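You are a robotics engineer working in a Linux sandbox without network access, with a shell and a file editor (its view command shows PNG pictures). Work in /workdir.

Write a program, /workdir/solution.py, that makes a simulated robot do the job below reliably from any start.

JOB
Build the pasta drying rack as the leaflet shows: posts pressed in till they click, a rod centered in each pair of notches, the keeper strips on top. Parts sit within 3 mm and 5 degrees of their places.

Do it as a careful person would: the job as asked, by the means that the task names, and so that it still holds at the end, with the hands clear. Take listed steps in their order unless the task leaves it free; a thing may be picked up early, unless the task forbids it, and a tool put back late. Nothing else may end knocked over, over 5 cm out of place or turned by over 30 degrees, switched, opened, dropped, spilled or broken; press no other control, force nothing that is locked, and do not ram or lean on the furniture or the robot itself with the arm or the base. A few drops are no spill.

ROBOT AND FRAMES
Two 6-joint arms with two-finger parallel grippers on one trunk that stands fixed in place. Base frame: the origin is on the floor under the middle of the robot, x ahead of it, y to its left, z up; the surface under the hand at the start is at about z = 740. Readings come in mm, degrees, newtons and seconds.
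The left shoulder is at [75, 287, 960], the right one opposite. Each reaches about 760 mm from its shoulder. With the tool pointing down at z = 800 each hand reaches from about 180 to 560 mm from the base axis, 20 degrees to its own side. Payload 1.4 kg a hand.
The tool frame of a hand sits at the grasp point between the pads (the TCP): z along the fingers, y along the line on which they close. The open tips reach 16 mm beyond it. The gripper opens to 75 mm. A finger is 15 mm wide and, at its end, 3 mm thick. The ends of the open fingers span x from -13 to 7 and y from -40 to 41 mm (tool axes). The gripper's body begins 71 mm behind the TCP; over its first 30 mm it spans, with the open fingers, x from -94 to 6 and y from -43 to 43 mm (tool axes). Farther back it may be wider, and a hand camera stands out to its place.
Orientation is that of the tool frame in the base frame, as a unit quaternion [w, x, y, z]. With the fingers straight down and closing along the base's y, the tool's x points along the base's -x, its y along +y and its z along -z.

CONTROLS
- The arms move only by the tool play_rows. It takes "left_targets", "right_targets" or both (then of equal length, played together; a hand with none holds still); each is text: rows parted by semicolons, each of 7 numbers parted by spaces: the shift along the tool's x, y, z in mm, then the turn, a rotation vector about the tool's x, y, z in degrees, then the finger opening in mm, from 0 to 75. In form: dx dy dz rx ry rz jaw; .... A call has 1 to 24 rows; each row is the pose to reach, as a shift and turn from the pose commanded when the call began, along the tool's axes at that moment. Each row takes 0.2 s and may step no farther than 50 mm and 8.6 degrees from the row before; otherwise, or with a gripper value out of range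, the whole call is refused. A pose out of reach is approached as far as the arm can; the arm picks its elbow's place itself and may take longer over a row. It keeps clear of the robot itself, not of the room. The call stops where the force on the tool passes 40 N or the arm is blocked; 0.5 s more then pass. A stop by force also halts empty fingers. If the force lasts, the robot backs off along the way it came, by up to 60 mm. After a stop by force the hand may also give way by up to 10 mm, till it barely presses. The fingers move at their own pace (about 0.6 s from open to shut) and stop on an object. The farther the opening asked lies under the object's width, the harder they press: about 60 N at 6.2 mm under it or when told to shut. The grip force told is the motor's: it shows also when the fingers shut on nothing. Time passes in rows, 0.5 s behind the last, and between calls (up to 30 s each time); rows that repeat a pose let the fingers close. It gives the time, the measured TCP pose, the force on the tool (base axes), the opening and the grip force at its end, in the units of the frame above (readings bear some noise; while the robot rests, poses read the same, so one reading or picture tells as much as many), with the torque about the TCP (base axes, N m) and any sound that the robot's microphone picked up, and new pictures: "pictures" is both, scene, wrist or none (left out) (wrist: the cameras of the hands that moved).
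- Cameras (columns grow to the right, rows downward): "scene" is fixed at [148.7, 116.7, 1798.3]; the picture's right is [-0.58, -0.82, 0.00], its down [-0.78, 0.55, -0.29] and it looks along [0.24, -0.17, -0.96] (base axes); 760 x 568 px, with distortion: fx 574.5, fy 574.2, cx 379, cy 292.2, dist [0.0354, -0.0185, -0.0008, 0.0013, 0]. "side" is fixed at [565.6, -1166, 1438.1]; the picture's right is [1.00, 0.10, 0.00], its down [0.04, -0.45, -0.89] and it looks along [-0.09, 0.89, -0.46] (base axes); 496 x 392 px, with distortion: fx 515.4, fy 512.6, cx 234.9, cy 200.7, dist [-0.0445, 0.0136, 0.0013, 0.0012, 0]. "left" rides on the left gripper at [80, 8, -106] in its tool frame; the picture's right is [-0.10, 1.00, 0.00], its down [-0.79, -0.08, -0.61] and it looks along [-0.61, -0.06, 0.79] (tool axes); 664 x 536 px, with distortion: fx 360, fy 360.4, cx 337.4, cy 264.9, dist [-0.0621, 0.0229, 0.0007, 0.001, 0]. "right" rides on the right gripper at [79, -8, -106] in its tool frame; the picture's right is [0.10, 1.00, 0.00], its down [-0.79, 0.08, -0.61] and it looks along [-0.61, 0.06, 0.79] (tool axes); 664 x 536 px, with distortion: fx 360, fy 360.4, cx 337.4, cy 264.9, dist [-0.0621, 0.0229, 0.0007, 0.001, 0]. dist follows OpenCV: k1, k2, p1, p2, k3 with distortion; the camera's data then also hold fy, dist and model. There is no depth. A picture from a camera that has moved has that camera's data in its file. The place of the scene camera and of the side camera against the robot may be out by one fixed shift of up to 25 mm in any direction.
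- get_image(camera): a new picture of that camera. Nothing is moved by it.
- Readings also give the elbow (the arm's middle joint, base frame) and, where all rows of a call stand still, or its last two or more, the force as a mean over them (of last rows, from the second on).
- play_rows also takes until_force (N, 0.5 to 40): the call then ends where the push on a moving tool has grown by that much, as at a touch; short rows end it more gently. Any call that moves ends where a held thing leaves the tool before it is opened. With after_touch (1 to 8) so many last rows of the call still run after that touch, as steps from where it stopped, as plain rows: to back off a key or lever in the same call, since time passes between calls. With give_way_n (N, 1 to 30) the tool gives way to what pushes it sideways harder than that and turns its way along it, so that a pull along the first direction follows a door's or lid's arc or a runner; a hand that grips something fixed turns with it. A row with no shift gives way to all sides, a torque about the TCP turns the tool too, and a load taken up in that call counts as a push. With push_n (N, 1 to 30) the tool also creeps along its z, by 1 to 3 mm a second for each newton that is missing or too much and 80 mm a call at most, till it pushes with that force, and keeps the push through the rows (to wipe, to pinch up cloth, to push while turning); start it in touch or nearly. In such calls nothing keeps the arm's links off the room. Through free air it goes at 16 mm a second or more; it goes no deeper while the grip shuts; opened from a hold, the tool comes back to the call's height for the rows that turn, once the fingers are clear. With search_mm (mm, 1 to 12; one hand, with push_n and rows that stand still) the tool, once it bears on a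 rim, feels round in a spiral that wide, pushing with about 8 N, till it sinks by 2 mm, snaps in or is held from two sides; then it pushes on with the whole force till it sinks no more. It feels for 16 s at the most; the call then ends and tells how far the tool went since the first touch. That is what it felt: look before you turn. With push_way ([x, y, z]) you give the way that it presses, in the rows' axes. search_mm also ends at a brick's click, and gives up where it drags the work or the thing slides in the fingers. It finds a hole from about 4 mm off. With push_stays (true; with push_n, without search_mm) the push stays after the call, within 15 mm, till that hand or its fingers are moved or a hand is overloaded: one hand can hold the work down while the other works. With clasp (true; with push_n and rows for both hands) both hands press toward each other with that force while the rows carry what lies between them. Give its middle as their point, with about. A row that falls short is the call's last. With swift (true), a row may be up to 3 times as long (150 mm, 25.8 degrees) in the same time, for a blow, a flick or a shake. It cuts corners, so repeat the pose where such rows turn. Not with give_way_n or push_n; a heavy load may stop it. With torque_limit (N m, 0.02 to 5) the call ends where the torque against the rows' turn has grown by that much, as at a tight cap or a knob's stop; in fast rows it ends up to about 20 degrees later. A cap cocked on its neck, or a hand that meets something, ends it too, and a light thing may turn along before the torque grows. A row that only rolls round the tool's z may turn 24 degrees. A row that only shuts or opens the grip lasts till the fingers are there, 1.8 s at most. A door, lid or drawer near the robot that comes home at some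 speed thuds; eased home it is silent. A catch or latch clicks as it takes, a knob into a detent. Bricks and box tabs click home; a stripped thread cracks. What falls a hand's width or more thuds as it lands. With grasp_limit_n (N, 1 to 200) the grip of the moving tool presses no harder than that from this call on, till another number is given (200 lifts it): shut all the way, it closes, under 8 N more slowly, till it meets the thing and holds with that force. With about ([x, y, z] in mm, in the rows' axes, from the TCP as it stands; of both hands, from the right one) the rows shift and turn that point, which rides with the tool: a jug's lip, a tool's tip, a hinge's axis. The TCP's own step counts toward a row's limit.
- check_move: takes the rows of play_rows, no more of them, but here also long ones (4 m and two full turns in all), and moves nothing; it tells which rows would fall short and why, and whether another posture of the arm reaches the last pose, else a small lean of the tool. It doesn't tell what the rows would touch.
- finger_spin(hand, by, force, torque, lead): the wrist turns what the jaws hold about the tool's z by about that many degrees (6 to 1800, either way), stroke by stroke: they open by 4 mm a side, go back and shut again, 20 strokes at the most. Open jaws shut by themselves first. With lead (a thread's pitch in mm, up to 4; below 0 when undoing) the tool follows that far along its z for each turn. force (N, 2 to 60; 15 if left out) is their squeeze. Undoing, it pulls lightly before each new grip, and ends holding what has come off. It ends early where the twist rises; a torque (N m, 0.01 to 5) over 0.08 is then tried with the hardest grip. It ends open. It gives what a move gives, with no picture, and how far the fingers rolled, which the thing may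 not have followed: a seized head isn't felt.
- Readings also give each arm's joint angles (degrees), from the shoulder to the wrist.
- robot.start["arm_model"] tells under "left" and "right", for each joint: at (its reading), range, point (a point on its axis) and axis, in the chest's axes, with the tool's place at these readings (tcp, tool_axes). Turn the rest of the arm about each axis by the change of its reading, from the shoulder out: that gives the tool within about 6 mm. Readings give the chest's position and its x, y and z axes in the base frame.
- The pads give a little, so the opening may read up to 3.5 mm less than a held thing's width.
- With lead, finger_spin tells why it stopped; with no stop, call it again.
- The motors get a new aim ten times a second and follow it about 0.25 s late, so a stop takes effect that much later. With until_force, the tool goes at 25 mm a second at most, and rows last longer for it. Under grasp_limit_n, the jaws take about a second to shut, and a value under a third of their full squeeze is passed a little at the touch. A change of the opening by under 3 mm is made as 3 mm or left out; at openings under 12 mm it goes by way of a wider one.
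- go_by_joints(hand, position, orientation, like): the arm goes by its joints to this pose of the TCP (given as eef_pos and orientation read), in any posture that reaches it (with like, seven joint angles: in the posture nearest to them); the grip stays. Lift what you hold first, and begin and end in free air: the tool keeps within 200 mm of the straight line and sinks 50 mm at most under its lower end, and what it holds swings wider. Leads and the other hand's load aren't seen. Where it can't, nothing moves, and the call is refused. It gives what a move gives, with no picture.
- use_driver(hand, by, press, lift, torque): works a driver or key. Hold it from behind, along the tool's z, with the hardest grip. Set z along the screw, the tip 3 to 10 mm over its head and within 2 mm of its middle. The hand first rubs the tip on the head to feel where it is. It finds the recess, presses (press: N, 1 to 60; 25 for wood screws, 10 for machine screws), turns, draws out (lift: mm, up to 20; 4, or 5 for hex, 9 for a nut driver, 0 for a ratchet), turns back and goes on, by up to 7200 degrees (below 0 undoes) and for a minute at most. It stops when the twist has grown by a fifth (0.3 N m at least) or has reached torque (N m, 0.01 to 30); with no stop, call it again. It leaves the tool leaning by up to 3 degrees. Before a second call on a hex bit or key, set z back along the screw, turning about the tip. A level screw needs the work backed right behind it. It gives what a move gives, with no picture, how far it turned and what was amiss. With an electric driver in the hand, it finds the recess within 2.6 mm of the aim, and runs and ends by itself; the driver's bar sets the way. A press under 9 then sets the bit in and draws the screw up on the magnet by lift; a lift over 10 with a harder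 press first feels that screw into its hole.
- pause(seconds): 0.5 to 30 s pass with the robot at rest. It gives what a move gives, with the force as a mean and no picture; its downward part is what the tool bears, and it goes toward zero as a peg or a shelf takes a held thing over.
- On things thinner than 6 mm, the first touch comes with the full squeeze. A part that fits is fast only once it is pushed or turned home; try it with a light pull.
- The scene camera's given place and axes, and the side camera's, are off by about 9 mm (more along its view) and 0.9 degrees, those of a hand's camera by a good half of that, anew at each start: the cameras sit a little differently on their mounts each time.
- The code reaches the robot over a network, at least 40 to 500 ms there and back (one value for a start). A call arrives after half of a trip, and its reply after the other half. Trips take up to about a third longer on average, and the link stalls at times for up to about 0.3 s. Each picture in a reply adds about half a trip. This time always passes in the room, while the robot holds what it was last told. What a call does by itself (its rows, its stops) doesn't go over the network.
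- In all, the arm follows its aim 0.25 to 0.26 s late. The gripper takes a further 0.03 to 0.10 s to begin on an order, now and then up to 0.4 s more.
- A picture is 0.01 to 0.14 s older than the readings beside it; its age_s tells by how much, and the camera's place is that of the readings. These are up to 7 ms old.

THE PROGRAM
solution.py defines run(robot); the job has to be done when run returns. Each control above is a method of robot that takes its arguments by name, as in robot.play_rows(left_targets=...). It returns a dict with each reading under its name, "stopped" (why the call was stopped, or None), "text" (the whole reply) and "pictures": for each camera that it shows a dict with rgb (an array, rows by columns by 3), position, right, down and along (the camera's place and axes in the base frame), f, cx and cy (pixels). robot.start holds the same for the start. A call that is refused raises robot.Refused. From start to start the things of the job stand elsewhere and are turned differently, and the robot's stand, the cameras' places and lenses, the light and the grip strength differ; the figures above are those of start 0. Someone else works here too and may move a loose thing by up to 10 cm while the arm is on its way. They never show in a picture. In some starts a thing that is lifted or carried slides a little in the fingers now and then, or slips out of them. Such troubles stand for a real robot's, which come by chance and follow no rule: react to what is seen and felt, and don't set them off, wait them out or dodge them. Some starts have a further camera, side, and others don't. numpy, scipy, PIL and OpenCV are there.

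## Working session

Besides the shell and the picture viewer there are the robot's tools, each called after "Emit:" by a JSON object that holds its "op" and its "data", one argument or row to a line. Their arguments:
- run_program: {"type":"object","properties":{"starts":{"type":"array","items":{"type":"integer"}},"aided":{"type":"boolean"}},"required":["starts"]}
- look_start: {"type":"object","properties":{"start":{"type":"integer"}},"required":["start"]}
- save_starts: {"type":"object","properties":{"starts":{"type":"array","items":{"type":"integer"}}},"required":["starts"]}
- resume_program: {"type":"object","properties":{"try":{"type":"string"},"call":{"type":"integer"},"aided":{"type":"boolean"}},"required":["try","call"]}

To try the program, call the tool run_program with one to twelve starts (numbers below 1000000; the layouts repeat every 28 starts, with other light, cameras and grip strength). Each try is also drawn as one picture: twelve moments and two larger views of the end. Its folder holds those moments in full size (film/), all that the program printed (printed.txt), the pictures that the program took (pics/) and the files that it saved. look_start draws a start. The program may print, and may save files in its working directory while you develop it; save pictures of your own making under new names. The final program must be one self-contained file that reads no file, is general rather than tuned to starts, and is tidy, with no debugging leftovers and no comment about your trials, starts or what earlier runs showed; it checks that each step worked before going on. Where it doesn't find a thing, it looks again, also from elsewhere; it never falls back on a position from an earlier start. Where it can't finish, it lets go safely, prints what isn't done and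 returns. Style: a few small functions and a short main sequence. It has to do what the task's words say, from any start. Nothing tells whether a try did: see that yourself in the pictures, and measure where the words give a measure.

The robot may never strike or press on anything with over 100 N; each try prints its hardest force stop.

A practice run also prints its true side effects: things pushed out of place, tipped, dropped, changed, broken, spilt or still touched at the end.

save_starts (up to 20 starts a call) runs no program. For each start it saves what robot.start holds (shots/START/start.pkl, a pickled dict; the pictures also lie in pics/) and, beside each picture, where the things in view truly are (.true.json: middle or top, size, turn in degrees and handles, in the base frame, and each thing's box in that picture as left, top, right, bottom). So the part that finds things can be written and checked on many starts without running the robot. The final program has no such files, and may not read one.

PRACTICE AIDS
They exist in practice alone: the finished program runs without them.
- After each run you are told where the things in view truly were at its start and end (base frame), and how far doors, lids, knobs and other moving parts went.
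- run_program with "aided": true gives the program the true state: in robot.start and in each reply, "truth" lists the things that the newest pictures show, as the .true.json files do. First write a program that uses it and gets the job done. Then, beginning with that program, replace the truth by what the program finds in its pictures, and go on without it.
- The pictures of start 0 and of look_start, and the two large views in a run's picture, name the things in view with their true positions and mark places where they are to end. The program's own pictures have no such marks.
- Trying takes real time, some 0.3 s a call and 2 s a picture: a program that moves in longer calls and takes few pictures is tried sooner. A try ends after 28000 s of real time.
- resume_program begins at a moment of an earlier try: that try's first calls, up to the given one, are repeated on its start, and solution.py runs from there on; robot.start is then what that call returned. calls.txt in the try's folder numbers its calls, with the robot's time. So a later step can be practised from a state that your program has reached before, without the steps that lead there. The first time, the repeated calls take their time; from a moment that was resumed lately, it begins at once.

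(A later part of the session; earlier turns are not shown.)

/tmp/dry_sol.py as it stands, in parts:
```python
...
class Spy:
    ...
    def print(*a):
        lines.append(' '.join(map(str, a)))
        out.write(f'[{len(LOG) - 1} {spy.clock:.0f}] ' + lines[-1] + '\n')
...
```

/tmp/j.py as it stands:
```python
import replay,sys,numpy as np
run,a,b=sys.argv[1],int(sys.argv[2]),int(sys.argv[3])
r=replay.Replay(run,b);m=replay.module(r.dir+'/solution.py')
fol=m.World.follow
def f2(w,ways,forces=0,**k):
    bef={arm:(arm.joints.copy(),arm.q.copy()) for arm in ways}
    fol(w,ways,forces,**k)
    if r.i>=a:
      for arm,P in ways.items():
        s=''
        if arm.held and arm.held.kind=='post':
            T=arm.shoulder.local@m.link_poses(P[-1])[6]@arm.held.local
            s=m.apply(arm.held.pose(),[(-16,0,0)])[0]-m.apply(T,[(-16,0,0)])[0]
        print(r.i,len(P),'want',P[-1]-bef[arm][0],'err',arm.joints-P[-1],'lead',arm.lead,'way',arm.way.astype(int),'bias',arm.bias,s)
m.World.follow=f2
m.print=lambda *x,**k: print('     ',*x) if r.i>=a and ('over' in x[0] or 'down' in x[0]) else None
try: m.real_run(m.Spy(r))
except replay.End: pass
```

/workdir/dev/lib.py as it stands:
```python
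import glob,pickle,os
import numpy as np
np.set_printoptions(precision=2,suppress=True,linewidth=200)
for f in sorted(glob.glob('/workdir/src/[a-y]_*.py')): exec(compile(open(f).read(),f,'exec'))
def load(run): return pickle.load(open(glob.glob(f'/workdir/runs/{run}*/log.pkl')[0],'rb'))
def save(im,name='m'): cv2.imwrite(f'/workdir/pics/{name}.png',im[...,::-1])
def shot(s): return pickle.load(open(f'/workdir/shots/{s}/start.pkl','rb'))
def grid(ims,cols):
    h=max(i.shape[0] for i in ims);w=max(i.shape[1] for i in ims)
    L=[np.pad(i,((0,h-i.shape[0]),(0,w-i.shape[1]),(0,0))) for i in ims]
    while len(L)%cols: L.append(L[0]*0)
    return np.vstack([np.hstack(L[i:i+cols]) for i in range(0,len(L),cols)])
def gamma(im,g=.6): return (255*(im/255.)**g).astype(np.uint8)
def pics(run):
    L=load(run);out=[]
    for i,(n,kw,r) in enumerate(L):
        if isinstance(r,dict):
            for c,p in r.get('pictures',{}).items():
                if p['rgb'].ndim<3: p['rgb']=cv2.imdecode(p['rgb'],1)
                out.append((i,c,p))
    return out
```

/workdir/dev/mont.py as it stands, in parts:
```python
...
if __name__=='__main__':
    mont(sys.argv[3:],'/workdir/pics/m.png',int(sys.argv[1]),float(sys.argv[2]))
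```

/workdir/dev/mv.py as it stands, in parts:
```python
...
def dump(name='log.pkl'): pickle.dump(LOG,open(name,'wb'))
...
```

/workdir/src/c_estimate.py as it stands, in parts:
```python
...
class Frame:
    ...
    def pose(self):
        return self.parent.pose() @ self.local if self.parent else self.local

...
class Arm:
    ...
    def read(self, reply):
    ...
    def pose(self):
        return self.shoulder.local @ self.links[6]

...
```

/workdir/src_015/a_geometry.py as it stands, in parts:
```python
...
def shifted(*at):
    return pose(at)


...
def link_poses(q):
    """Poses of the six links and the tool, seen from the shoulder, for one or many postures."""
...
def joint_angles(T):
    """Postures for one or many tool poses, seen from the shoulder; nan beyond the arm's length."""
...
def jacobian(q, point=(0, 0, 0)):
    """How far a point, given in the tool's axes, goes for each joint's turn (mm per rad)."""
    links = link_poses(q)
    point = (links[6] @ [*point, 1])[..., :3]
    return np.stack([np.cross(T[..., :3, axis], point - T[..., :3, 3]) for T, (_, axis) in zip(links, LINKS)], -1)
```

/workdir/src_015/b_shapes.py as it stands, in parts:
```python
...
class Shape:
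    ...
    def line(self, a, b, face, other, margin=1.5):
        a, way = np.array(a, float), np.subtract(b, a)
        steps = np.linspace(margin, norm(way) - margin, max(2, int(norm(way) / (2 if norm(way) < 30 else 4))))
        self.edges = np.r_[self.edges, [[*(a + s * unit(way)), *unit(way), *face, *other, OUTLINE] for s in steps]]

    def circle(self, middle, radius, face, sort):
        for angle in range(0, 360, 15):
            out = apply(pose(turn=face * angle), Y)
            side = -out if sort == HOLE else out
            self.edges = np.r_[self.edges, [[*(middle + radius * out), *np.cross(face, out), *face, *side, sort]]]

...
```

```bash
cd /workdir/dev; echo $PYTHONPATH; export PYTHONPATH=$PYTHONPATH:/workdir/dev OMP_NUM_THREADS=1 OPENBLAS_NUM_THREADS=1; git diff 2>/dev/null | head -1; diff -r ../src ../src_015; time python /tmp/j.py 015_start46 46 112
```

```text
diff -r ../src/c_estimate.py ../src_015/c_estimate.py
92c92
<         self.opening, self.parked = 75, self.out_of_view(start['pictures']['scene']['position'])
---
>         self.opening, self.parked = self.width, self.out_of_view(start['pictures']['scene']['position'])
diff -r ../src/f_motion.py ../src_015/f_motion.py
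37,38d36
<         for arm in self.arms.values():
<             self.anchor(arm)
diff -r ../src/h_looking.py ../src_015/h_looking.py
114a115
>         world.anchor(arm)
47 5 want [-0.29  0.28  2.9  -2.9  -0.22  0.2 ] err [ 0.1  -0.13  0.44 -0.44 -0.19  0.06] lead [-0.32  0.56 -0.03 -0.74 -0.25  0.26] way [-1  1  1 -1 -1  1] bias [0. 0. 0. 0. 0. 0.] [-0.23  0.53 -0.51]
48 3 want [-0.09  0.3   0.63 -0.8   0.18 -0.05] err [ 0.04 -0.26  0.19  0.13  0.11  0.16] lead [-0.31  0.74  0.02 -1.11  0.39  0.15] way [-1  1  1 -1  1  1] bias [-0.04  0.05 -0.18  0.17  0.08 -0.02] [-1.85  0.48  1.03]
49 3 want [-0.04  0.43  0.66 -1.14 -0.12 -0.16] err [ 0.03 -0.16  0.3  -0.02 -0.18 -0.08] lead [-0.31  0.73 -0.16 -1.02 -0.22 -0.31] way [-1  1  1 -1 -1 -1] bias [-0.06  0.16 -0.25  0.12  0.03 -0.09] [-0.45 -1.41 -0.48]
50 3 want [-0.04 -0.01 -1.14  1.03  0.19  0.08] err [-0.02  0.29 -0.41  0.71  0.12 -0.05] lead [-0.27  0.38 -0.62 -0.53  0.41  0.31] way [-1  1 -1  1  1  1] bias [-0.07  0.22 -0.37  0.13  0.1  -0.06] [-1.82 -1.69 -2.47]
51 3 want [ 0.03 -0.12  1.25 -1.72 -0.13  0.06] err [-0.07  0.17 -0.61  0.3  -0.09 -0.06] lead [-0.22 -0.95  0.72 -1.58 -0.3   0.34] way [-1 -1  1 -1 -1  1] bias [-0.06  0.1  -0.21 -0.15  0.06 -0.03] [2.03 0.04 1.85]
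52 3 want [ 0.06 -0.33 -0.24  0.71  0.09  0.05] err [ 0.08  0.3   0.24 -0.65  0.31  0.05] lead [ 0.15 -1.14 -0.87  0.39  0.2   0.26] way [ 1 -1 -1  1  1  1] bias [-0.03  0.04  0.04 -0.27  0.09 -0.01] [-0.68  2.65 -3.05]
53 3 want [-0.07 -0.13  0.61 -0.37 -0.32 -0.05] err [-0.07  0.16 -0.43  0.19 -0.18  0.05] lead [-0.22 -1.13  0.72 -1.34 -0.29  0.24] way [-1 -1  1 -1 -1  1] bias [-0.06 -0.08 -0.06 -0.01 -0.03 -0.03] [ 1.75 -0.22  0.96]
        over [ 1.77 20.96] [-0.26 -0.09  0.02]
54 6 want [ 0.08  0.38  2.45 -2.74  0.17 -0.04] err [ 0.09 -0.39 -0.65 -0.03 -0.06  0.05] lead [ 0.14  0.67  1.11 -1.2   0.51  0.22] way [ 1  1  1 -1  1  1] bias [-0.04 -0.15  0.11 -0.09  0.04 -0.05] [3.39 4.7  9.6 ]
        down 7 [ 5.8 16.6] [2.  1.4 3.4]
55 5 want [-0.02 -0.6  -2.91  3.51  0.02 -0.01] err [-0.05  0.39  0.56 -0.13 -0.03  0.  ] lead [ 0.23 -1.43 -1.12  0.05  0.48  0.26] way [ 1 -1 -1  1  1  1] bias [-0.04 -0.15  0.11 -0.09  0.04 -0.05] [-2.36 -3.22 -8.43]
59 3 want [-0.03 -0.64  0.15 -0.05  0.07 -0.05] err [0.05 0.56 0.08 0.03 0.03 0.06] lead [ 0.17 -1.59  0.39 -0.11  0.43  0.22] way [ 1 -1  1  1  1  1] bias [-0.04 -0.15  0.11 -0.09  0.04 -0.05] [-2.3  -1.07 -7.01]
60 3 want [-0.04 -0.37  0.96 -1.26 -0.03 -0.05] err [ 0.06  0.2   0.06 -0.02  0.13  0.06] lead [ 0.14 -1.45  0.37 -1.23  0.31  0.2 ] way [ 1 -1  1 -1  1  1] bias [-0.06 -0.37  0.08 -0.1   0.03 -0.08] [-1.66  0.43 -2.74]
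61 3 want [-0.05 -0.02  0.76 -0.98 -0.14 -0.05] err [ 0.16 -0.06  0.29 -0.1  -0.38  0.05] lead [ 0.06 -1.28  0.13 -1.14 -0.07  0.18] way [ 1 -1  1 -1 -1  1] bias [-0.08 -0.45  0.06 -0.09 -0.02 -0.1 ] [-1.11 -0.47 -1.32]
        over [ 1.21 18.68] [-0.21  0.13  0.11]
62 6 want [-0.14  0.63  1.67 -2.44  0.36 -0.05] err [-0.04 -0.56 -0.33 -0.29 -0.15  0.05] lead [-0.33  0.56  0.59 -0.9   0.68  0.17] way [-1  1  1 -1  1  1] bias [-0.14 -0.43 -0.06 -0.06  0.13 -0.12] [4.63 3.36 9.97]
        down 7 [ 5.73 16.97] [1.  1.6 2.6]
63 5 want [-0.02 -0.65 -2.74  3.39  0.02 -0.01] err [-0.05  0.32  0.04  0.16 -0.02  0.  ] lead [-0.31 -1.64 -0.76 -0.23  0.55  0.21] way [-1 -1 -1  1  1  1] bias [-0.14 -0.43 -0.06 -0.06  0.13 -0.12] [-1.06 -2.04 -4.59]
67 3 want [ 0.02 -0.13 -0.54  1.03  0.19 -0.05] err [-0.06  0.08  0.17 -0.2  -0.07  0.06] lead [-0.31 -1.4  -0.88  0.14  0.59  0.16] way [-1 -1 -1  1  1  1] bias [-0.14 -0.43 -0.06 -0.06  0.13 -0.12] [ 0.34 -0.66 -1.6 ]
68 3 want [ 0.06  0.11  0.85 -1.02  0.06 -0.06] err [ 0.08 -0.06 -0.13 -0.23  0.44  0.06] lead [ 0.09  0.08  0.34 -0.89  0.11  0.14] way [ 1  1  1 -1  1  1] bias [-0.12 -0.46 -0.13  0.02  0.15 -0.15] [-0.3   3.84  2.52]
69 3 want [-0.07  0.25  0.94 -0.76 -0.44 -0.06] err [-0.11 -0.29  0.03  0.24 -0.08  0.06] lead [-0.26  0.31  0.24 -1.26 -0.35  0.12] way [-1  1  1 -1 -1  1] bias [-0.15 -0.44 -0.08  0.12 -0.02 -0.17] [ 0.46 -1.49  2.16]
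70 3 want [ 0.11  0.1  -0.85  0.76  0.08 -0.06] err [-0.02 -0.06  0.31  0.26  0.23 -0.07] lead [ 0.17  0.21 -1.05 -0.23  0.18 -0.42] way [ 1  1 -1  1  1 -1] bias [-0.11 -0.32 -0.09  0.02  0.01 -0.19] [-2.61 -1.93 -2.61]
71 3 want [ 0.03  0.25  0.51 -1.26 -0.23  0.08] err [ 0.03 -0.25  0.47 -0.64 -0.17 -0.05] lead [ 0.14  0.4  -0.29 -0.58 -0.32  0.22] way [ 1  1  1 -1 -1  1] bias [-0.1  -0.29 -0.21 -0.09 -0.08 -0.16] [1.48 0.55 1.35]
72 3 want [-0.03  0.06 -1.28  1.64  0.18  0.05] err [ 0.04  0.03 -0.41  0.34  0.14  0.06] lead [ 0.12  0.24 -0.64 -0.21  0.24  0.14] way [ 1  1 -1  1  1  1] bias [-0.11 -0.2  -0.4   0.17 -0.01 -0.14] [-0.53  1.38  1.71]
73 3 want [-0.04  0.16  1.23 -1.34 -0.15 -0.06] err [ 0.1  -0.11 -1.    0.73 -0.28 -0.29] lead [ 0.08  0.35  1.07 -1.79 -0.19 -0.19] way [ 1  1  1 -1 -1 -1] bias [-0.12 -0.21 -0.24  0.03 -0.07 -0.17] [2.38 0.84 6.47]
        over [ 2.52 26.47] [-0.03 -0.37  0.35]
74 7 want [-0.08  0.69  2.94 -3.26  0.26  0.3 ] err [-0.06 -0.64  0.37 -1.54  0.15 -0.18] lead [-0.34  0.9   0.05  0.17  0.29  0.44] way [-1  1  1 -1  1  1] bias [-0.17 -0.17  0.08 -0.26  0.04 -0.05] [6.63 5.44 9.96]
        down 7 [ 8.58 16.96] [2.5 3.5 2.9]
75 5 want [-0.02 -0.71 -2.65  3.36  0.02 -0.01] err [-0.29  0.54  0.28 -0.26  0.38  0.02] lead [-0.15 -1.6  -0.83 -0.04  0.05  0.25] way [-1 -1 -1  1  1  1] bias [-0.17 -0.17  0.08 -0.26  0.04 -0.05] [-0.2  -2.64 -7.49]
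79 3 want [ 0.34 -0.77  0.02  0.98 -0.62  0.08] err [-0.22  0.47 -0.05 -0.4   0.12  0.14] lead [ 0.28 -1.52 -0.49  0.12 -0.49  0.15] way [ 1 -1 -1  1 -1  1] bias [-0.17 -0.17  0.08 -0.26  0.04 -0.05] [ 1.91 -0.36 -3.5 ]
80 3 want [ 0.23 -0.25  1.03 -0.8  -0.13 -0.13] err [-0.11  0.07  0.19  0.05  0.01 -0.1 ] lead [ 0.25 -1.31  0.23 -1.3  -0.42 -0.3 ] way [ 1 -1  1 -1 -1 -1] bias [-0.08 -0.36  0.1  -0.1  -0.01 -0.11] [-0.2  -2.43 -2.49]
81 3 want [ 0.11  0.14  0.58 -1.04 -0.01  0.11] err [-0.02 -0.05  0.11 -0.41 -0.25  0.02] lead [ 0.21  0.14  0.23 -0.87 -0.16  0.24] way [ 1  1  1 -1 -1  1] bias [-0.04 -0.38  0.03 -0.12 -0.01 -0.06] [2.1  0.33 1.16]
82 3 want [ 0.01 -0.16 -0.88  1.39  0.26 -0.02] err [ 0.04  0.14  0.7   0.   -0.06  0.02] lead [ 0.18 -1.39 -1.33  0.02  0.55  0.24] way [ 1 -1 -1  1  1  1] bias [-0.03 -0.36 -0.02  0.04  0.09 -0.07] [-3.71 -3.25 -7.08]
83 3 want [-0.03  0.07  0.07 -0.99  0.06 -0.02] err [ 0.02 -0.11  0.27 -0.54  0.24  0.02] lead [ 0.18  0.16 -0.24 -0.55  0.27  0.23] way [ 1  1  1 -1  1  1] bias [-0.04 -0.42 -0.3   0.04  0.12 -0.08] [0.35 2.13 0.99]
84 3 want [-0.03 -0.1  -1.05  1.53 -0.23 -0.02] err [ 0.04  0.05  0.19  0.8  -0.28  0.02] lead [ 0.16 -1.31 -1.21 -0.6  -0.1   0.22] way [ 1 -1 -1  1 -1  1] bias [-0.05 -0.38 -0.41  0.26  0.02 -0.09] [-3.88 -4.6  -4.86]
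        over [ 6.02 20.14] [-0.24  1.03  0.17]
85 5 want [-0.02 -0.48 -2.32  2.8   0.02 -0.01] err [ 0.03  0.01  0.91 -1.29 -0.02  0.01] lead [ 0.16 -1.29 -2.01  1.17 -0.24  0.22] way [ 1 -1 -1  1 -1  1] bias [-0.07 -0.4  -0.48 -0.06  0.13 -0.09] [ 1.1   1.32 -2.77]
89 3 want [-0.21 -0.18  0.94 -1.45  0.48 -0.09] err [ 0.07 -0.07 -0.13  0.06 -0.05 -0.25] lead [-0.36 -1.21 -0.02 -1.19  0.57 -0.17] way [-1 -1  1 -1  1 -1] bias [-0.07 -0.4  -0.48 -0.06  0.13 -0.09] [0.7  0.15 1.61]
90 3 want [-0.06  0.3   1.1  -1.26  0.04  0.25] err [-0.06 -0.37  0.08 -0.37  0.05 -0.03] lead [-0.26  0.45 -0.17 -0.79  0.48  0.35] way [-1  1  1 -1  1  1] bias [-0.09 -0.37 -0.43 -0.09  0.15  0.01] [2.32 1.52 4.9 ]
91 3 want [ 0.06  0.59  0.68 -0.61 -0.06  0.03] err [ 0.   -0.54  0.28 -0.14  0.03  0.07] lead [ 0.18  0.74 -0.39 -0.85 -0.29  0.26] way [ 1  1  1 -1 -1  1] bias [-0.07 -0.22 -0.46  0.06  0.13  0.02] [0.22 0.92 4.38]
        over [ 0.94 24.38] [ 0.01 -0.4  -0.11]
92 7 want [ 0.02  1.2   1.55 -2.35 -0.05 -0.07] err [ 0.08 -0.58 -0.54  0.3  -0.05  0.06] lead [ 0.13  0.99  0.27 -1.23 -0.21 -0.37] way [ 1  1  1 -1 -1 -1] bias [-0.07 -0.   -0.57  0.11  0.12 -0.01] [2.07 3.39 9.71]
        down 7 [ 3.98 16.71] [-0.5 -0.3  1.9]
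93 5 want [-0.03 -0.76 -2.63  3.39  0.02 -0.01] err [-0.04  0.65  0.01 -0.34 -0.01 -0.1 ] lead [ 0.2  -1.54 -1.2   0.34 -0.26 -0.23] way [ 1 -1 -1  1 -1 -1] bias [-0.07 -0.   -0.57  0.11  0.12 -0.01] [ 0.49 -0.82 -6.25]
97 3 want [-0.03  0.08 -1.19  1.54  0.06  0.01] err [ 0.12 -0.18 -0.69  0.35  0.15 -0.  ] lead [ 0.1   0.6  -0.49 -0.36  0.35 -0.31] way [ 1  1 -1  1  1 -1] bias [-0.07 -0.   -0.57  0.11  0.12 -0.01] [0.64 3.49 6.24]
98 5 want [-0.11  0.41  1.66 -1.55 -0.16  0.01] err [-0.04 -0.26 -0.14 -0.07  0.02 -0.13] lead [-0.3   0.76  0.11 -0.98 -0.35 -0.2 ] way [-1  1  1 -1 -1 -1] bias [-0.12  0.07 -0.3  -0.03  0.06 -0.01] [2.08 0.78 4.33]
99 3 want [ 0.05  0.48  0.91 -0.91 -0.02  0.13] err [-0.04 -0.16 -0.25  0.19 -0.16  0.22] lead [-0.29  0.76  0.27 -1.2  -0.17  0.16] way [-1  1  1 -1 -1  1] bias [-0.11  0.17 -0.24  0.    0.05  0.04] [0.97 0.54 3.14]
        over [ 1.11 23.14] [-0.27 -0.23 -0.15]
100 7 want [ 0.06  0.81  2.09 -2.68  0.14 -0.21] err [-0.04 -0.48 -0.41 -0.33 -0.01 -0.02] lead [-0.27  1.15  0.54 -0.76  0.51 -0.33] way [-1  1  1 -1  1 -1] bias [-0.09  0.24 -0.14 -0.07  0.12 -0.05] [ 4.87  3.91 10.01]
        down 7 [ 6.25 17.01] [-0.3  1.1  4.2]
101 5 want [-0.03 -0.75 -2.58  3.33  0.02 -0.01] err [-0.04  0.65  0.15 -0.1   0.08 -0.1 ] lead [-0.27 -1.3  -0.89 -0.12  0.42 -0.26] way [-1 -1 -1  1  1 -1] bias [-0.09  0.24 -0.14 -0.07  0.12 -0.05] [-1.33 -2.09 -8.22]
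105 3 want [ 0.31 -0.64 -0.26  1.02 -0.32  0.17] err [-0.19  0.64  0.16 -0.51 -0.12 -0.15] lead [ 0.33 -1.28 -0.89  0.33 -0.15  0.42] way [ 1 -1 -1  1 -1  1] bias [-0.09  0.24 -0.14 -0.07  0.12 -0.05] [ 2.2  -2.56 -6.57]
106 3 want [ 0.2  -0.4   0.8  -0.68  0.11  0.16] err [-0.03  0.39 -0.07 -0.01  0.12 -0.06] lead [ 0.24 -1.29  0.16 -0.92  0.43  0.39] way [ 1 -1  1 -1  1  1] bias [-0.01 -0.02 -0.21  0.13  0.16  0.01] [-0.49 -0.58 -3.8 ]
107 3 want [ 0.03 -0.17  0.83 -0.97 -0.12  0.06] err [-0.01  0.14  0.16  0.16 -0.01  0.04] lead [ 0.23 -1.2  -0.03 -1.08 -0.26  0.31] way [ 1 -1  1 -1 -1  1] bias [-0.   -0.17 -0.18  0.14  0.12  0.04] [-1.72 -1.72 -3.45]
108 3 want [ 0.01 -0.36 -0.92  0.81  0.01 -0.04] err [-0.02  0.33  0.38  0.05 -0.02  0.05] lead [ 0.25 -1.44 -1.21 -0.07 -0.25  0.29] way [ 1 -1 -1  1 -1  1] bias [ 0.   -0.23 -0.24  0.07  0.12  0.02] [-2.56 -2.75 -6.86]
109 3 want [ 0.03 -0.11  0.38 -1.03  0.01 -0.04] err [ 0.04 -0.03  0.13 -0.27 -0.09  0.05] lead [ 0.21 -1.21 -0.2  -0.74 -0.17  0.27] way [ 1 -1  1 -1 -1  1] bias [ 0.01 -0.36 -0.39  0.05  0.13  0.  ] [0.42 0.73 0.31]
        over [ 0.84 20.31] [-0.06 -0.17 -0.03]
110 6 want [-0.02  0.7   1.69 -2.21  0.07 -0.04] err [ 0.17 -0.7  -0.37  0.25  0.16  0.04] lead [ 0.11  0.77  0.22 -1.14  0.39  0.26] way [ 1  1  1 -1  1  1] bias [-0.   -0.35 -0.44  0.16  0.16 -0.02] [0.45 4.51 9.91]
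        down 7 [ 4.53 16.91] [1.4 0.3 1.6]
111 5 want [-0.03 -0.76 -2.58  3.34  0.02 -0.01] err [ 0.02  0.45 -0.18  0.06  0.07  0.  ] lead [ 0.21 -1.68 -0.87 -0.02  0.48  0.3 ] way [ 1 -1 -1  1  1  1] bias [-0.   -0.35 -0.44  0.16  0.16 -0.02] [-0.77 -0.02 -3.91]
real	0m24.567s
user	0m24.855s
sys	0m0.798s
```

```bash
cd /workdir/runs; cat > /workdir/dev/att.py <<'E'
import sys,glob
for d in sorted(glob.glob('/workdir/runs/%s*'%sys.argv[1])):
    o=[];tr=[]
    try: L=open(d+'/dev.txt').read().split('\n')
    except: continue
    for l in L:
        s=l.split('] ',1)[-1]
        if s.startswith('fill ') or s.startswith('aside '): o.append([s.split()[1][:2] if s[0]=='f' else '~'+s.split()[1][:2],0])
        elif s.startswith('  over') and o: o[-1][1]+=1
        elif ':' in s: tr.append(l)
    last=None;t=''
    for k,n in o: t+=(' '+k+':' if k!=last else ',')+str(n);last=k
    print(d.split('/')[-1],t,'|',len(tr),L[-2].split(']')[0] if len(L)>1 else '')
    if len(sys.argv)>2:
        for l in tr[:int(sys.argv[2])]: print('     ',l)
E
python /workdir/dev/att.py 014; python /workdir/dev/att.py 015
```

```text
014_start28  po:1,2 ~ra:0,0,0 po:1,1 ra:1,1 ro:1,1,1,1,1,1,1,1,1 st:1,1 | 1 [740 1177
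014_start29  po:1,1 ~ra:0,0 po:1,1 ra:1,1 ro:0,0,0,0,0,0,0,0,0,0,0,0,0,0,0,0,0,0,0,0,0,0,0,0,0,0,0,0,0,0,0,0,0,0,0,0,0,0,0,0,0,0,0,0,0,0,0,0,0,0,0,0,0,0 | 56 [829 2111
014_start30  | 0 
014_start31  po:1,1 ~ra:0,0 po:1,1 ra:1,1 ro:1,1,1,1,1,1,1,1,1 st:1,1 | 0 [715 1126
014_start32  po:2,5 ~ra:0,0 po:1,2 ra:1,1 ro:1,1,1,1,1,1,1,1,1 st:1,1 | 0 [786 1384
014_start33  po:1,1 ~ra:0,0 po:1,1 ra:1,1 ro:1,1,1,1,1,1,1,1,1 st:1,1 | 1 [722 1359
014_start34  po:1,2 ~ra:0,0 po:6,1 ra:1,1 ro:1,1,1,1,1,1,1,1,0,1 st:1,1,1 | 2 [824 1355
014_start37  po:8,1 ~ra:0,0 po:1,1 ra:1,1 ro:1,1,1,1,1,1,1,1,1 st:1,1 | 0 [795 1185
014_start7  po:7,1 ~ra:0,0 po:9,2 ra:1,1 ro:1,1,1,1,1,1,1,1,1 st:1,1 | 0 [899 1314
014_start8  po:3,1 ~ra:0,0 po:1,1 ra:1,1 ro:1,1,1,1,1,1,1,1,1,1 st:1,1 | 0 [789 1593
015_start38  | 7 [8 1
015_start39  po:1,4 ~ra:0,0 po:3,1 ra:1,1 ro:1,1,1,1,1,1,1,1,1,1 st:1,1 | 0 [817 1349
015_start41  | 7 [8 1
015_start42  po:10,10,10,10,10 ~po:10 | 9 [940 1658
015_start44  po:1,1 ~ra:0,0 po:1,1 ra:1,1 ro:1,1,1,1,1,1,1,1,1 st:1,1 | 0 [731 1264
015_start45  | 1 
015_start46  po:10,10,10,4,1 ~ra:0,0 ~st:0 po:1,1 ra:1,1 ro:1,1,1,1,1,1,1,1,1 st:1,1 | 3 [1098 1542
015_start47  po:1,1 ~ra:0,0 po:1,1 ra:1,1 ro:1,1,1,1,1,1,1,1,1,1,1,2 | 2 [770 1265
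015_start49  po:1,1 ~ra:0,0 po:1,1 ra:1,1 ro:1,1,1,1,1,1,1,1,0,1 st:1,1 | 1 [749 1250
015_start50  | 1 
015_start52  po:3,1 ~ra:0,0 po:10,10,10,1 ra:1,1 ro:1,1,1,1,1,1,1,1,1,1,1 st:1,1 | 2 [1103 1583
015_start53  po:1,10,4 ~ra:0,0 po:5,0,0,0,0,0,0 | 8 [476 892
```

```bash
cd /workdir/dev; export PYTHONPATH=$PYTHONPATH:/workdir/dev OMP_NUM_THREADS=1 OPENBLAS_NUM_THREADS=1; cat > leads.py <<'E'
"""joint-level record of every move: command path, reading before and after"""
from lib import *
def record(run):
    L=load(run);cmd={};out=[];q={}
    def rd(r,h):
        g=1 if h=='left' else -1;a=np.delete(r[h+'_joint angles'],2)-[0,0,90,0,90,0];x=a*[-g,1,1,1,g,-g]
        root=shifted(60,300*g,960);miss=r[h+'_eef_pos']-(root@link_poses(x)[6])[:3,3];J=np.radians(jacobian(x))
        return x+J.T@np.linalg.solve(J@J.T+3*np.eye(3),miss)
    for i,(n,kw,r) in enumerate(L):
        if not isinstance(r,dict) or n=='get_image': continue
        if n=='go_by_joints':
            T=shifted(*kw['position']);T[:3,:3]=Rotation.from_quat(np.roll(kw['orientation'],-1)).as_matrix();cmd[kw['hand']]=T
        for h in('left','right'):
            x=rd(r,h);g=1 if h=='left' else -1
            if n=='play_rows' and h+'_targets' in kw:
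                R=np.array([s.split() for s in kw[h+'_targets'].split(';')],float)
                P=np.array([cmd[h]]+[cmd[h]@pose(a[:3],a[3:6]) for a in R]);cmd[h]=P[-1]
                out.append(dict(i=i,h=h,C=joint_angles(shifted(-60,-300*g,-960)@P),q0=q[h],q=x,w=r[h+'_gripper_width'],jaw=R[-1,6],f=np.array(r[h+'_contact_force']),t=r['clock']))
            q[h]=x
    return out
if __name__=='__main__':
    import sys
    D={}
    for d in sorted(glob.glob('/workdir/runs/01[45]*')):
        try: D[d.split('/')[-1]]=record(d.split('/')[-1])
        except Exception as e: print(d,e)
    pickle.dump(D,open('/tmp/leads.pkl','wb'))
E
python leads.py; cat > /tmp/k.py <<'E'
from lib import *
D=pickle.load(open('/tmp/leads.pkl','rb'))
last=None
for m in D['015_start46']:
    if m['h']=='right' and 46<=m['i']<=112:
        print(m['i'],'q',m['q'][1:5],'dC',(m['C'][-1]-m['C'][0])[1:5],'dq',(m['q']-m['q0'])[1:5],'lead',(m['C'][-1]-m['q'])[1:5],m['f'], 'drift',(m['q0']-last)[1:5] if last is not None and abs(m['q0']-last).max()>.02 else '')
        last=m['q']
E
python /tmp/k.py
```

```text
/workdir/runs/014_start30 list index out of range
47 q [ 47.82 -29.5    4.29  -4.39] dC [-0.04  3.8  -3.06 -0.81] dq [ 0.14  3.37 -3.34 -0.4 ] lead [ 0.56 -0.04 -0.74 -0.25] [1.2 1.4 1.6] drift 
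48 q [ 47.87 -28.69   3.62  -4.11] dC [ 0.22  0.87 -1.04  0.93] dq [ 0.04  0.82 -0.67  0.29] lead [ 0.74  0.02 -1.11  0.39] [-0.3  0.8  1. ] drift 
49 q [ 48.14 -27.74   2.46  -4.4 ] dC [ 0.27  0.76 -1.07 -0.91] dq [ 0.27  0.95 -1.16 -0.3 ] lead [ 0.74 -0.17 -1.02 -0.22] [0.6 0.7 1.8] drift 
50 q [ 48.39 -29.31   4.2   -4.1 ] dC [-0.1  -2.02  2.23  0.94] dq [ 0.25 -1.57  1.74  0.31] lead [ 0.38 -0.62 -0.53  0.41] [-5.1 -4.9 -1.3] drift 
51 q [ 48.34 -28.61   2.78  -4.3 ] dC [-1.38  2.03 -2.46 -0.91] dq [-0.05  0.7  -1.42 -0.21] lead [-0.94  0.72 -1.58 -0.3 ] [3.3 3.6 0.2] drift 
52 q [ 48.3  -28.66   2.85  -3.9 ] dC [-0.23 -1.64  2.04  0.9 ] dq [-0.03 -0.05  0.07  0.4 ] lead [-1.14 -0.87  0.39  0.2 ] [ 2.   1.5 -1.4] drift 
53 q [ 48.33 -28.43   2.66  -4.4 ] dC [ 0.05  1.82 -1.92 -0.99] dq [ 0.03  0.22 -0.19 -0.5 ] lead [-1.12  0.72 -1.34 -0.29] [4.7 4.9 0.8] drift 
54 q [ 48.44 -26.62  -0.11  -4.3 ] dC [ 1.9   2.2  -2.63  0.91] dq [ 0.11  1.81 -2.77  0.11] lead [ 0.67  1.11 -1.2   0.51] [2.  1.4 3.4] drift 
55 q [ 48.11 -29.02   3.28  -4.3 ] dC [-2.42 -4.62  4.63 -0.03] dq [-0.33 -2.4   3.38 -0.01] lead [-1.43 -1.12  0.05  0.48] [ 0.8  0.1 -3.3] drift 
59 q [ 48.03 -28.74   3.26  -4.2 ] dC [-0.24  1.79 -0.18  0.05] dq [-0.08  0.28 -0.02  0.1 ] lead [-1.59  0.39 -0.11  0.43] [6.5 4.9 0.7] drift 
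60 q [ 47.87 -27.72   1.99  -4.1 ] dC [-0.03  1.   -2.38 -0.02] dq [-0.17  1.02 -1.27  0.1 ] lead [-1.45  0.37 -1.22  0.31] [ 5.4  5.1 -0.4] drift 
61 q [ 47.8  -26.69   0.91  -4.61] dC [ 0.1   0.79 -0.99 -0.89] dq [-0.07  1.03 -1.08 -0.51] lead [-1.28  0.13 -1.14 -0.07] [ 9.3 10.  -0.4] drift 
62 q [ 47.99 -25.32  -1.81  -4.41] dC [ 2.04  1.83 -2.49  0.95] dq [ 0.2   1.37 -2.73  0.2 ] lead [ 0.57  0.59 -0.9   0.68] [1.  1.6 2.6] drift 
63 q [ 47.54 -28.07   1.74  -4.41] dC [-2.66 -4.11  4.22 -0.13] dq [-0.45 -2.75  3.55  0.  ] lead [-1.64 -0.76 -0.23  0.55] [-1.1 -0.6 -3.6] drift 
67 q [ 47.5  -28.44   2.57  -4.29] dC [ 0.2  -0.49  1.21  0.17] dq [-0.04 -0.37  0.83  0.12] lead [-1.39 -0.89  0.15  0.59] [ 1.6  2.6 -1.9] drift 
68 q [ 47.63 -27.67   1.32  -3.79] dC [ 1.6   1.99 -2.29  0.02] dq [ 0.13  0.77 -1.25  0.5 ] lead [ 0.08  0.34 -0.89  0.11] [0.9 1.3 1.1] drift 
69 q [ 47.61 -26.7    0.8   -4.3 ] dC [ 0.21  0.87 -0.89 -0.98] dq [-0.01  0.97 -0.52 -0.51] lead [ 0.31  0.24 -1.26 -0.35] [0.5 1.5 1.1] drift 
70 q [ 47.64 -27.28   1.81  -4.  ] dC [-0.07 -1.87  2.04  0.83] dq [ 0.03 -0.58  1.01  0.3 ] lead [ 0.21 -1.05 -0.23  0.18] [-2.  -2.7 -0.7] drift 
71 q [ 47.67 -26.29  -0.08  -4.39] dC [ 0.21  1.75 -2.24 -0.88] dq [ 0.02  0.99 -1.89 -0.39] lead [ 0.4  -0.29 -0.58 -0.32] [1.1 1.7 0.9] drift 
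72 q [ 47.74 -27.99   1.9   -4.09] dC [-0.09 -2.05  2.35  0.86] dq [ 0.07 -1.7   1.98  0.3 ] lead [ 0.24 -0.64 -0.21  0.24] [-3.  -3.  -1.5] drift 
73 q [ 47.8  -27.71   1.29  -4.51] dC [ 0.18  1.98 -2.18 -0.85] dq [ 0.07  0.28 -0.6  -0.42] lead [ 0.35  1.06 -1.78 -0.19] [ 0.  -1.   1.1] drift 
74 q [ 47.89 -24.43  -3.52  -4.1 ] dC [ 0.63  2.26 -2.86  0.88] dq [ 0.08  3.28 -4.81  0.4 ] lead [0.9  0.04 0.17 0.29] [2.5 3.5 2.9] drift 
75 q [ 47.58 -26.82  -0.41  -3.7 ] dC [-2.8  -3.27  2.9   0.17] dq [-0.31 -2.4   3.1   0.41] lead [-1.6  -0.83 -0.04  0.05] [ 2.   1.8 -3.1] drift 
79 q [ 47.29 -26.85   0.16  -4.19] dC [-0.22  0.31  0.74 -1.03] dq [-0.29 -0.03  0.58 -0.49] lead [-1.52 -0.49  0.12 -0.49] [ 3.4  3.1 -1.9] drift 
80 q [ 47.11 -25.59  -0.57  -4.31] dC [ 0.04  1.98 -2.16 -0.06] dq [-0.18  1.26 -0.73 -0.12] lead [-1.31  0.23 -1.3  -0.42] [ 4.9  4.6 -1.1] drift 
81 q [ 47.29 -24.9   -2.02  -4.58] dC [ 1.63  0.69 -1.01 -0.01] dq [ 0.18  0.69 -1.45 -0.27] lead [ 0.14  0.23 -0.87 -0.16] [2.5 2.  1.2] drift 
82 q [ 47.18 -25.12  -0.63  -4.4 ] dC [-1.63 -1.78  2.27  0.89] dq [-0.11 -0.22  1.39  0.18] lead [-1.39 -1.33  0.02  0.55] [-0.5 -2.2 -2.6] drift 
83 q [ 47.23 -24.76  -2.15  -4.1 ] dC [ 1.6   1.45 -2.09  0.02] dq [ 0.05  0.36 -1.52  0.3 ] lead [ 0.16 -0.24 -0.55  0.27] [3.5 3.3 1.1] drift 
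84 q [ 47.1  -25.62   0.18  -4.6 ] dC [-1.61 -1.84  2.28 -0.87] dq [-0.13 -0.87  2.33 -0.5 ] lead [-1.31 -1.21 -0.6  -0.1 ] [-1.6 -1.5 -3.2] drift 
85 q [ 46.62 -27.02   1.68  -4.6 ] dC [-0.45 -2.21  3.26 -0.14] dq [-0.48 -1.4   1.49  0.  ] lead [-1.28 -2.02  1.17 -0.24] [ 0.3 -0.7 -3.4] drift 
89 q [ 46.37 -26.19   0.31  -4.19] dC [-0.17  2.83 -3.72  1.22] dq [-0.25  0.83 -1.36  0.41] lead [-1.21 -0.02 -1.19  0.57] [ 3.2  3.8 -0.9] drift 
90 q [ 46.42 -25.02  -1.32  -4.1 ] dC [ 1.71  1.03 -1.22  0.01] dq [ 0.05  1.17 -1.63  0.1 ] lead [ 0.45 -0.17 -0.79  0.48] [1.8 3.  0.6] drift 
91 q [ 46.49 -24.07  -2.07  -4.1 ] dC [ 0.37  0.73 -0.81 -0.77] dq [ 0.07  0.95 -0.76 -0.01] lead [ 0.74 -0.39 -0.85 -0.29] [0.5 1.2 1.1] drift 
92 q [ 47.12 -23.02  -4.12  -4.21] dC [ 0.88  1.71 -2.42 -0.03] dq [ 0.63  1.05 -2.04 -0.11] lead [ 0.99  0.27 -1.23 -0.21] [-0.5 -0.3  1.9] drift 
93 q [ 46.87 -25.68  -1.08  -4.19] dC [-2.78 -4.13  4.6  -0.03] dq [-0.24 -2.66  3.04  0.02] lead [-1.54 -1.2   0.34 -0.26] [ 2.6  0.1 -4.2] drift 
97 q [ 46.9  -27.56   0.83  -4.01] dC [ 2.18 -1.17  1.22  0.79] dq [ 0.03 -1.88  1.91  0.18] lead [ 0.61 -0.5  -0.35  0.35] [-4.9 -5.1 -0.5] drift 
98 q [ 47.05 -25.99  -0.78  -4.11] dC [ 0.3   2.17 -2.24 -0.81] dq [ 0.15  1.56 -1.62 -0.11] lead [ 0.76  0.11 -0.97 -0.35] [-1.  -0.2  0.8] drift 
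99 q [ 47.36 -25.32  -1.51  -4.31] dC [ 0.32  0.83 -0.95 -0.01] dq [ 0.31  0.67 -0.72 -0.2 ] lead [ 0.76  0.27 -1.2  -0.17] [-0.5  0.2  1.8] drift 
100 q [ 47.69 -23.63  -4.52  -4.21] dC [ 0.71  1.96 -2.58  0.78] dq [ 0.32  1.69 -3.01  0.11] lead [ 1.15  0.54 -0.76  0.51] [-0.3  1.1  4.2] drift 
101 q [ 47.45 -26.12  -1.3   -4.1 ] dC [-2.68 -3.92  3.86  0.01] dq [-0.24 -2.48  3.22  0.11] lead [-1.3  -0.89 -0.12  0.42] [-1.2 -0.3 -3.5] drift 
105 q [ 47.45 -26.22  -0.8   -4.51] dC [ 0.02 -0.11  0.94 -0.97] dq [ 0.   -0.1   0.5  -0.41] lead [-1.28 -0.9   0.33 -0.15] [ 1.1  0.9 -3. ] drift 
106 q [ 47.44 -25.45  -1.47  -4.31] dC [-0.02  1.82 -1.91  0.77] dq [-0.01  0.77 -0.67  0.19] lead [-1.29  0.15 -0.91  0.43] [ 4.5  4.5 -0.7] drift 
107 q [ 47.41 -24.47  -2.28  -4.41] dC [ 0.06  0.8  -0.98 -0.79] dq [-0.03  0.98 -0.81 -0.1 ] lead [-1.2  -0.03 -1.08 -0.26] [5.6 4.4 0.2] drift 
108 q [ 47.38 -25.03  -1.42  -4.41] dC [-0.28 -1.75  1.87  0.01] dq [-0.03 -0.57  0.85 -0.  ] lead [-1.44 -1.21 -0.07 -0.25] [-0.2 -0.4 -3. ] drift 
109 q [ 47.23 -24.5   -2.71  -4.5 ] dC [ 0.09  1.54 -1.96 -0.  ] dq [-0.14  0.53 -1.29 -0.09] lead [-1.21 -0.2  -0.74 -0.16] [ 7.1  6.  -0.7] drift 
110 q [ 47.37 -23.16  -4.67  -4.3 ] dC [ 2.12  1.76 -2.36  0.75] dq [ 0.14  1.34 -1.96  0.2 ] lead [ 0.77  0.22 -1.14  0.39] [1.4 0.3 1.6] drift 
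111 q [ 46.92 -25.96  -1.28  -4.21] dC [-2.9  -3.9   4.52  0.18] dq [-0.45 -2.8   3.39  0.09] lead [-1.68 -0.87 -0.01  0.48] [-0.3 -0.8 -3.2] drift 
```

```bash
cd /workdir/dev; export PYTHONPATH=$PYTHONPATH:/workdir/dev OMP_NUM_THREADS=1 OPENBLAS_NUM_THREADS=1; cat > /tmp/k.py <<'E'
from lib import *
import matplotlib;matplotlib.use('Agg');import matplotlib.pyplot as plt
D=pickle.load(open('/tmp/leads.pkl','rb'))
M=[dict(m,run=k) for k in D for m in D[k]]
print(len(M))
fig,ax=plt.subplots(3,4,figsize=(18,12))
dq=np.array([m['q']-m['q0'] for m in M]);lead=np.array([m['C'][-1]-m['q'] for m in M]);n=np.array([len(m['C']) for m in M]);q=np.array([m['q'] for m in M])
mono=np.array([np.abs(np.diff(m['C'],axis=0).sum(0))>.9*np.abs(np.diff(m['C'],axis=0)).sum(0) for m in M])
for j in range(6):
    k=mono[:,j]&(abs(dq[:,j])<8)
    a=ax.ravel()[j];a.scatter(dq[k,j],lead[k,j],s=2,c=q[k,2],cmap='jet');a.set_ylim(-2.5,2.5);a.grid();a.set_title('lead%d vs dq'%j)
for i,(s2,s3) in enumerate(((1,1),(1,-1),(-1,1),(-1,-1))):
    k=mono[:,2]&mono[:,3]&(dq[:,2]*s2>.3)&(dq[:,3]*s3>.3)
    a=ax.ravel()[8+i];a.scatter(lead[k,2],lead[k,3],s=2,c=q[k,2],cmap='jet');a.set_xlim(-2,2);a.set_ylim(-2,2);a.grid();a.set_title(f'{s2} {s3} lead3 vs lead2')
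for i,j in enumerate((1,2)):
    k=mono[:,j]&(abs(dq[:,j])>.3);tau=np.array([-jacobian(x,(-35,0,-110))[2,j] for x in q[k]])
    a=ax.ravel()[6+i];a.scatter(tau,lead[k,j],s=2,c=np.sign(dq[k,j]),cmap='bwr');a.set_ylim(-2.5,2.5);a.grid();a.set_title('lead%d vs lever'%j)
plt.tight_layout();plt.savefig('/workdir/pics/m.png',dpi=80)
E
python /tmp/k.py
```

```text
Traceback (most recent call last):
  File "/tmp/k.py", line 2, in <module>
    import matplotlib;matplotlib.use('Agg');import matplotlib.pyplot as plt
    ^^^^^^^^^^^^^^^^^
ModuleNotFoundError: No module named 'matplotlib'
```

```bash
cd /workdir/dev; export PYTHONPATH=$PYTHONPATH:/workdir/dev OMP_NUM_THREADS=1 OPENBLAS_NUM_THREADS=1; cat pl.py | head -30; cat > sc.py <<'E'
import cv2,numpy as np
def scatter(x,y,c=None,title='',xl=None,yl=None,size=400):
    im=np.full((size,size,3),255,np.uint8);x,y=np.asarray(x,float),np.asarray(y,float)
    xl=xl or (x.min(),x.max());yl=yl or (y.min(),y.max())
    f=lambda a,b:(int((a-xl[0])/(xl[1]-xl[0])*size),int(size-(b-yl[0])/(yl[1]-yl[0])*size))
    for l,ax in((xl,0),(yl,1)):
        st=10**np.floor(np.log10((l[1]-l[0])/2.5));st*=(1 if (l[1]-l[0])/st<12 else 2)
        for v in np.arange(np.ceil(l[0]/st)*st,l[1],st):
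            a,b=(f(v,yl[0]),f(v,yl[1])) if ax==0 else (f(xl[0],v),f(xl[1],v))
            cv2.line(im,a,b,(120,120,120) if abs(v)<1e-9 else (220,220,220));cv2.putText(im,'%g'%round(v,4),(a[0]+1,a[1]-2),0,.33,(0,0,0))
    c=np.zeros(len(x)) if c is None else np.asarray(c,float)
    col=cv2.applyColorMap((20+215*(c-c.min())/max(np.ptp(c),1e-9)).astype(np.uint8)[:,None],cv2.COLORMAP_JET)[:,0,::-1]
    for a,b,k in zip(x,y,col):
        if np.isfinite(a+b): cv2.circle(im,f(a,b),1,k.tolist(),-1)
    cv2.putText(im,title,(30,14),0,.45,(0,0,0));cv2.rectangle(im,(0,0),(size-1,size-1),(0,0,0));return im
E
cat > /tmp/k.py <<'E'
from lib import *
from sc import scatter
D=pickle.load(open('/tmp/leads.pkl','rb'))
M=[dict(m,run=k) for k in D for m in D[k]]
print(len(M));I=[]
dq=np.array([m['q']-m['q0'] for m in M]);lead=np.array([m['C'][-1]-m['q'] for m in M]);n=np.array([len(m['C']) for m in M]);q=np.array([m['q'] for m in M])
mono=np.array([np.abs(np.diff(m['C'],axis=0).sum(0))>.9*np.abs(np.diff(m['C'],axis=0)).sum(0) for m in M])
for j in range(6):
    k=mono[:,j]&(abs(dq[:,j])<8)
    I.append(scatter(dq[k,j],lead[k,j],q[k,2],'lead%d vs dq'%j,(-8,8),(-2.5,2.5)))
for i,j in enumerate((1,2)):
    k=mono[:,j]&(abs(dq[:,j])>.3);tau=np.array([-jacobian(x,(-35,0,-110))[2,j] for x in q[k]])
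    I.append(scatter(tau,lead[k,j],np.sign(dq[k,j]),'lead%d vs lever'%j,None,(-2.5,2.5)))
for i,(s2,s3) in enumerate(((1,1),(1,-1),(-1,1),(-1,-1))):
    k=mono[:,2]&mono[:,3]&(dq[:,2]*s2>.3)&(dq[:,3]*s3>.3)
    I.append(scatter(lead[k,2],lead[k,3],q[k,2],f'{s2} {s3} lead3 vs lead2',(-2,2),(-2,2)))
save(grid(I,4))
E
python /tmp/k.py
```

```text
from fake import *
import time,sys
exec(open('aid.py').read())
def mkworld(n):
    f=Fake(n);w=World(f);from_truth(w,f.start['truth']);return w
def desc(p,tools=None):
    if p is None: return '-'
    z=p.hold[:3,2];return '%s%.1f(s%d,t%d)'%(p.arm.name[0],p.cost,p.hold[0,3],np.degrees(np.arcsin(z[0])))
if __name__=='__main__':
  for n in map(int,sys.argv[1:]):
    w=mkworld(n);B=w.base.pose();
    if B[1,0]<0: B=B@turned(0,0,180)
    for r in w.of_kind('rail')+w.of_kind('post'): r.known=False
    print('==',n,B[:3,3],turn_of(B)[2])
    for bx in (460,430,400,370,340):
        if bx>B[0,3]+15: continue
        G=B.copy();G[0,3]=bx;w.base.put(G,0);o=[]
        for y in (-GAUGE,GAUGE):
          for st in w.of_kind('strip'):
            goals=np.array([G@pose((0,y,DECK+BARREL+28),(0,0,a)) for a in (0,180)])
            o.append(' '.join(desc(plan_move(w,a,st,goals,np.zeros(2),40)) for a in w.arms.values()))
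        print(bx,' | '.join(o))
8630
```

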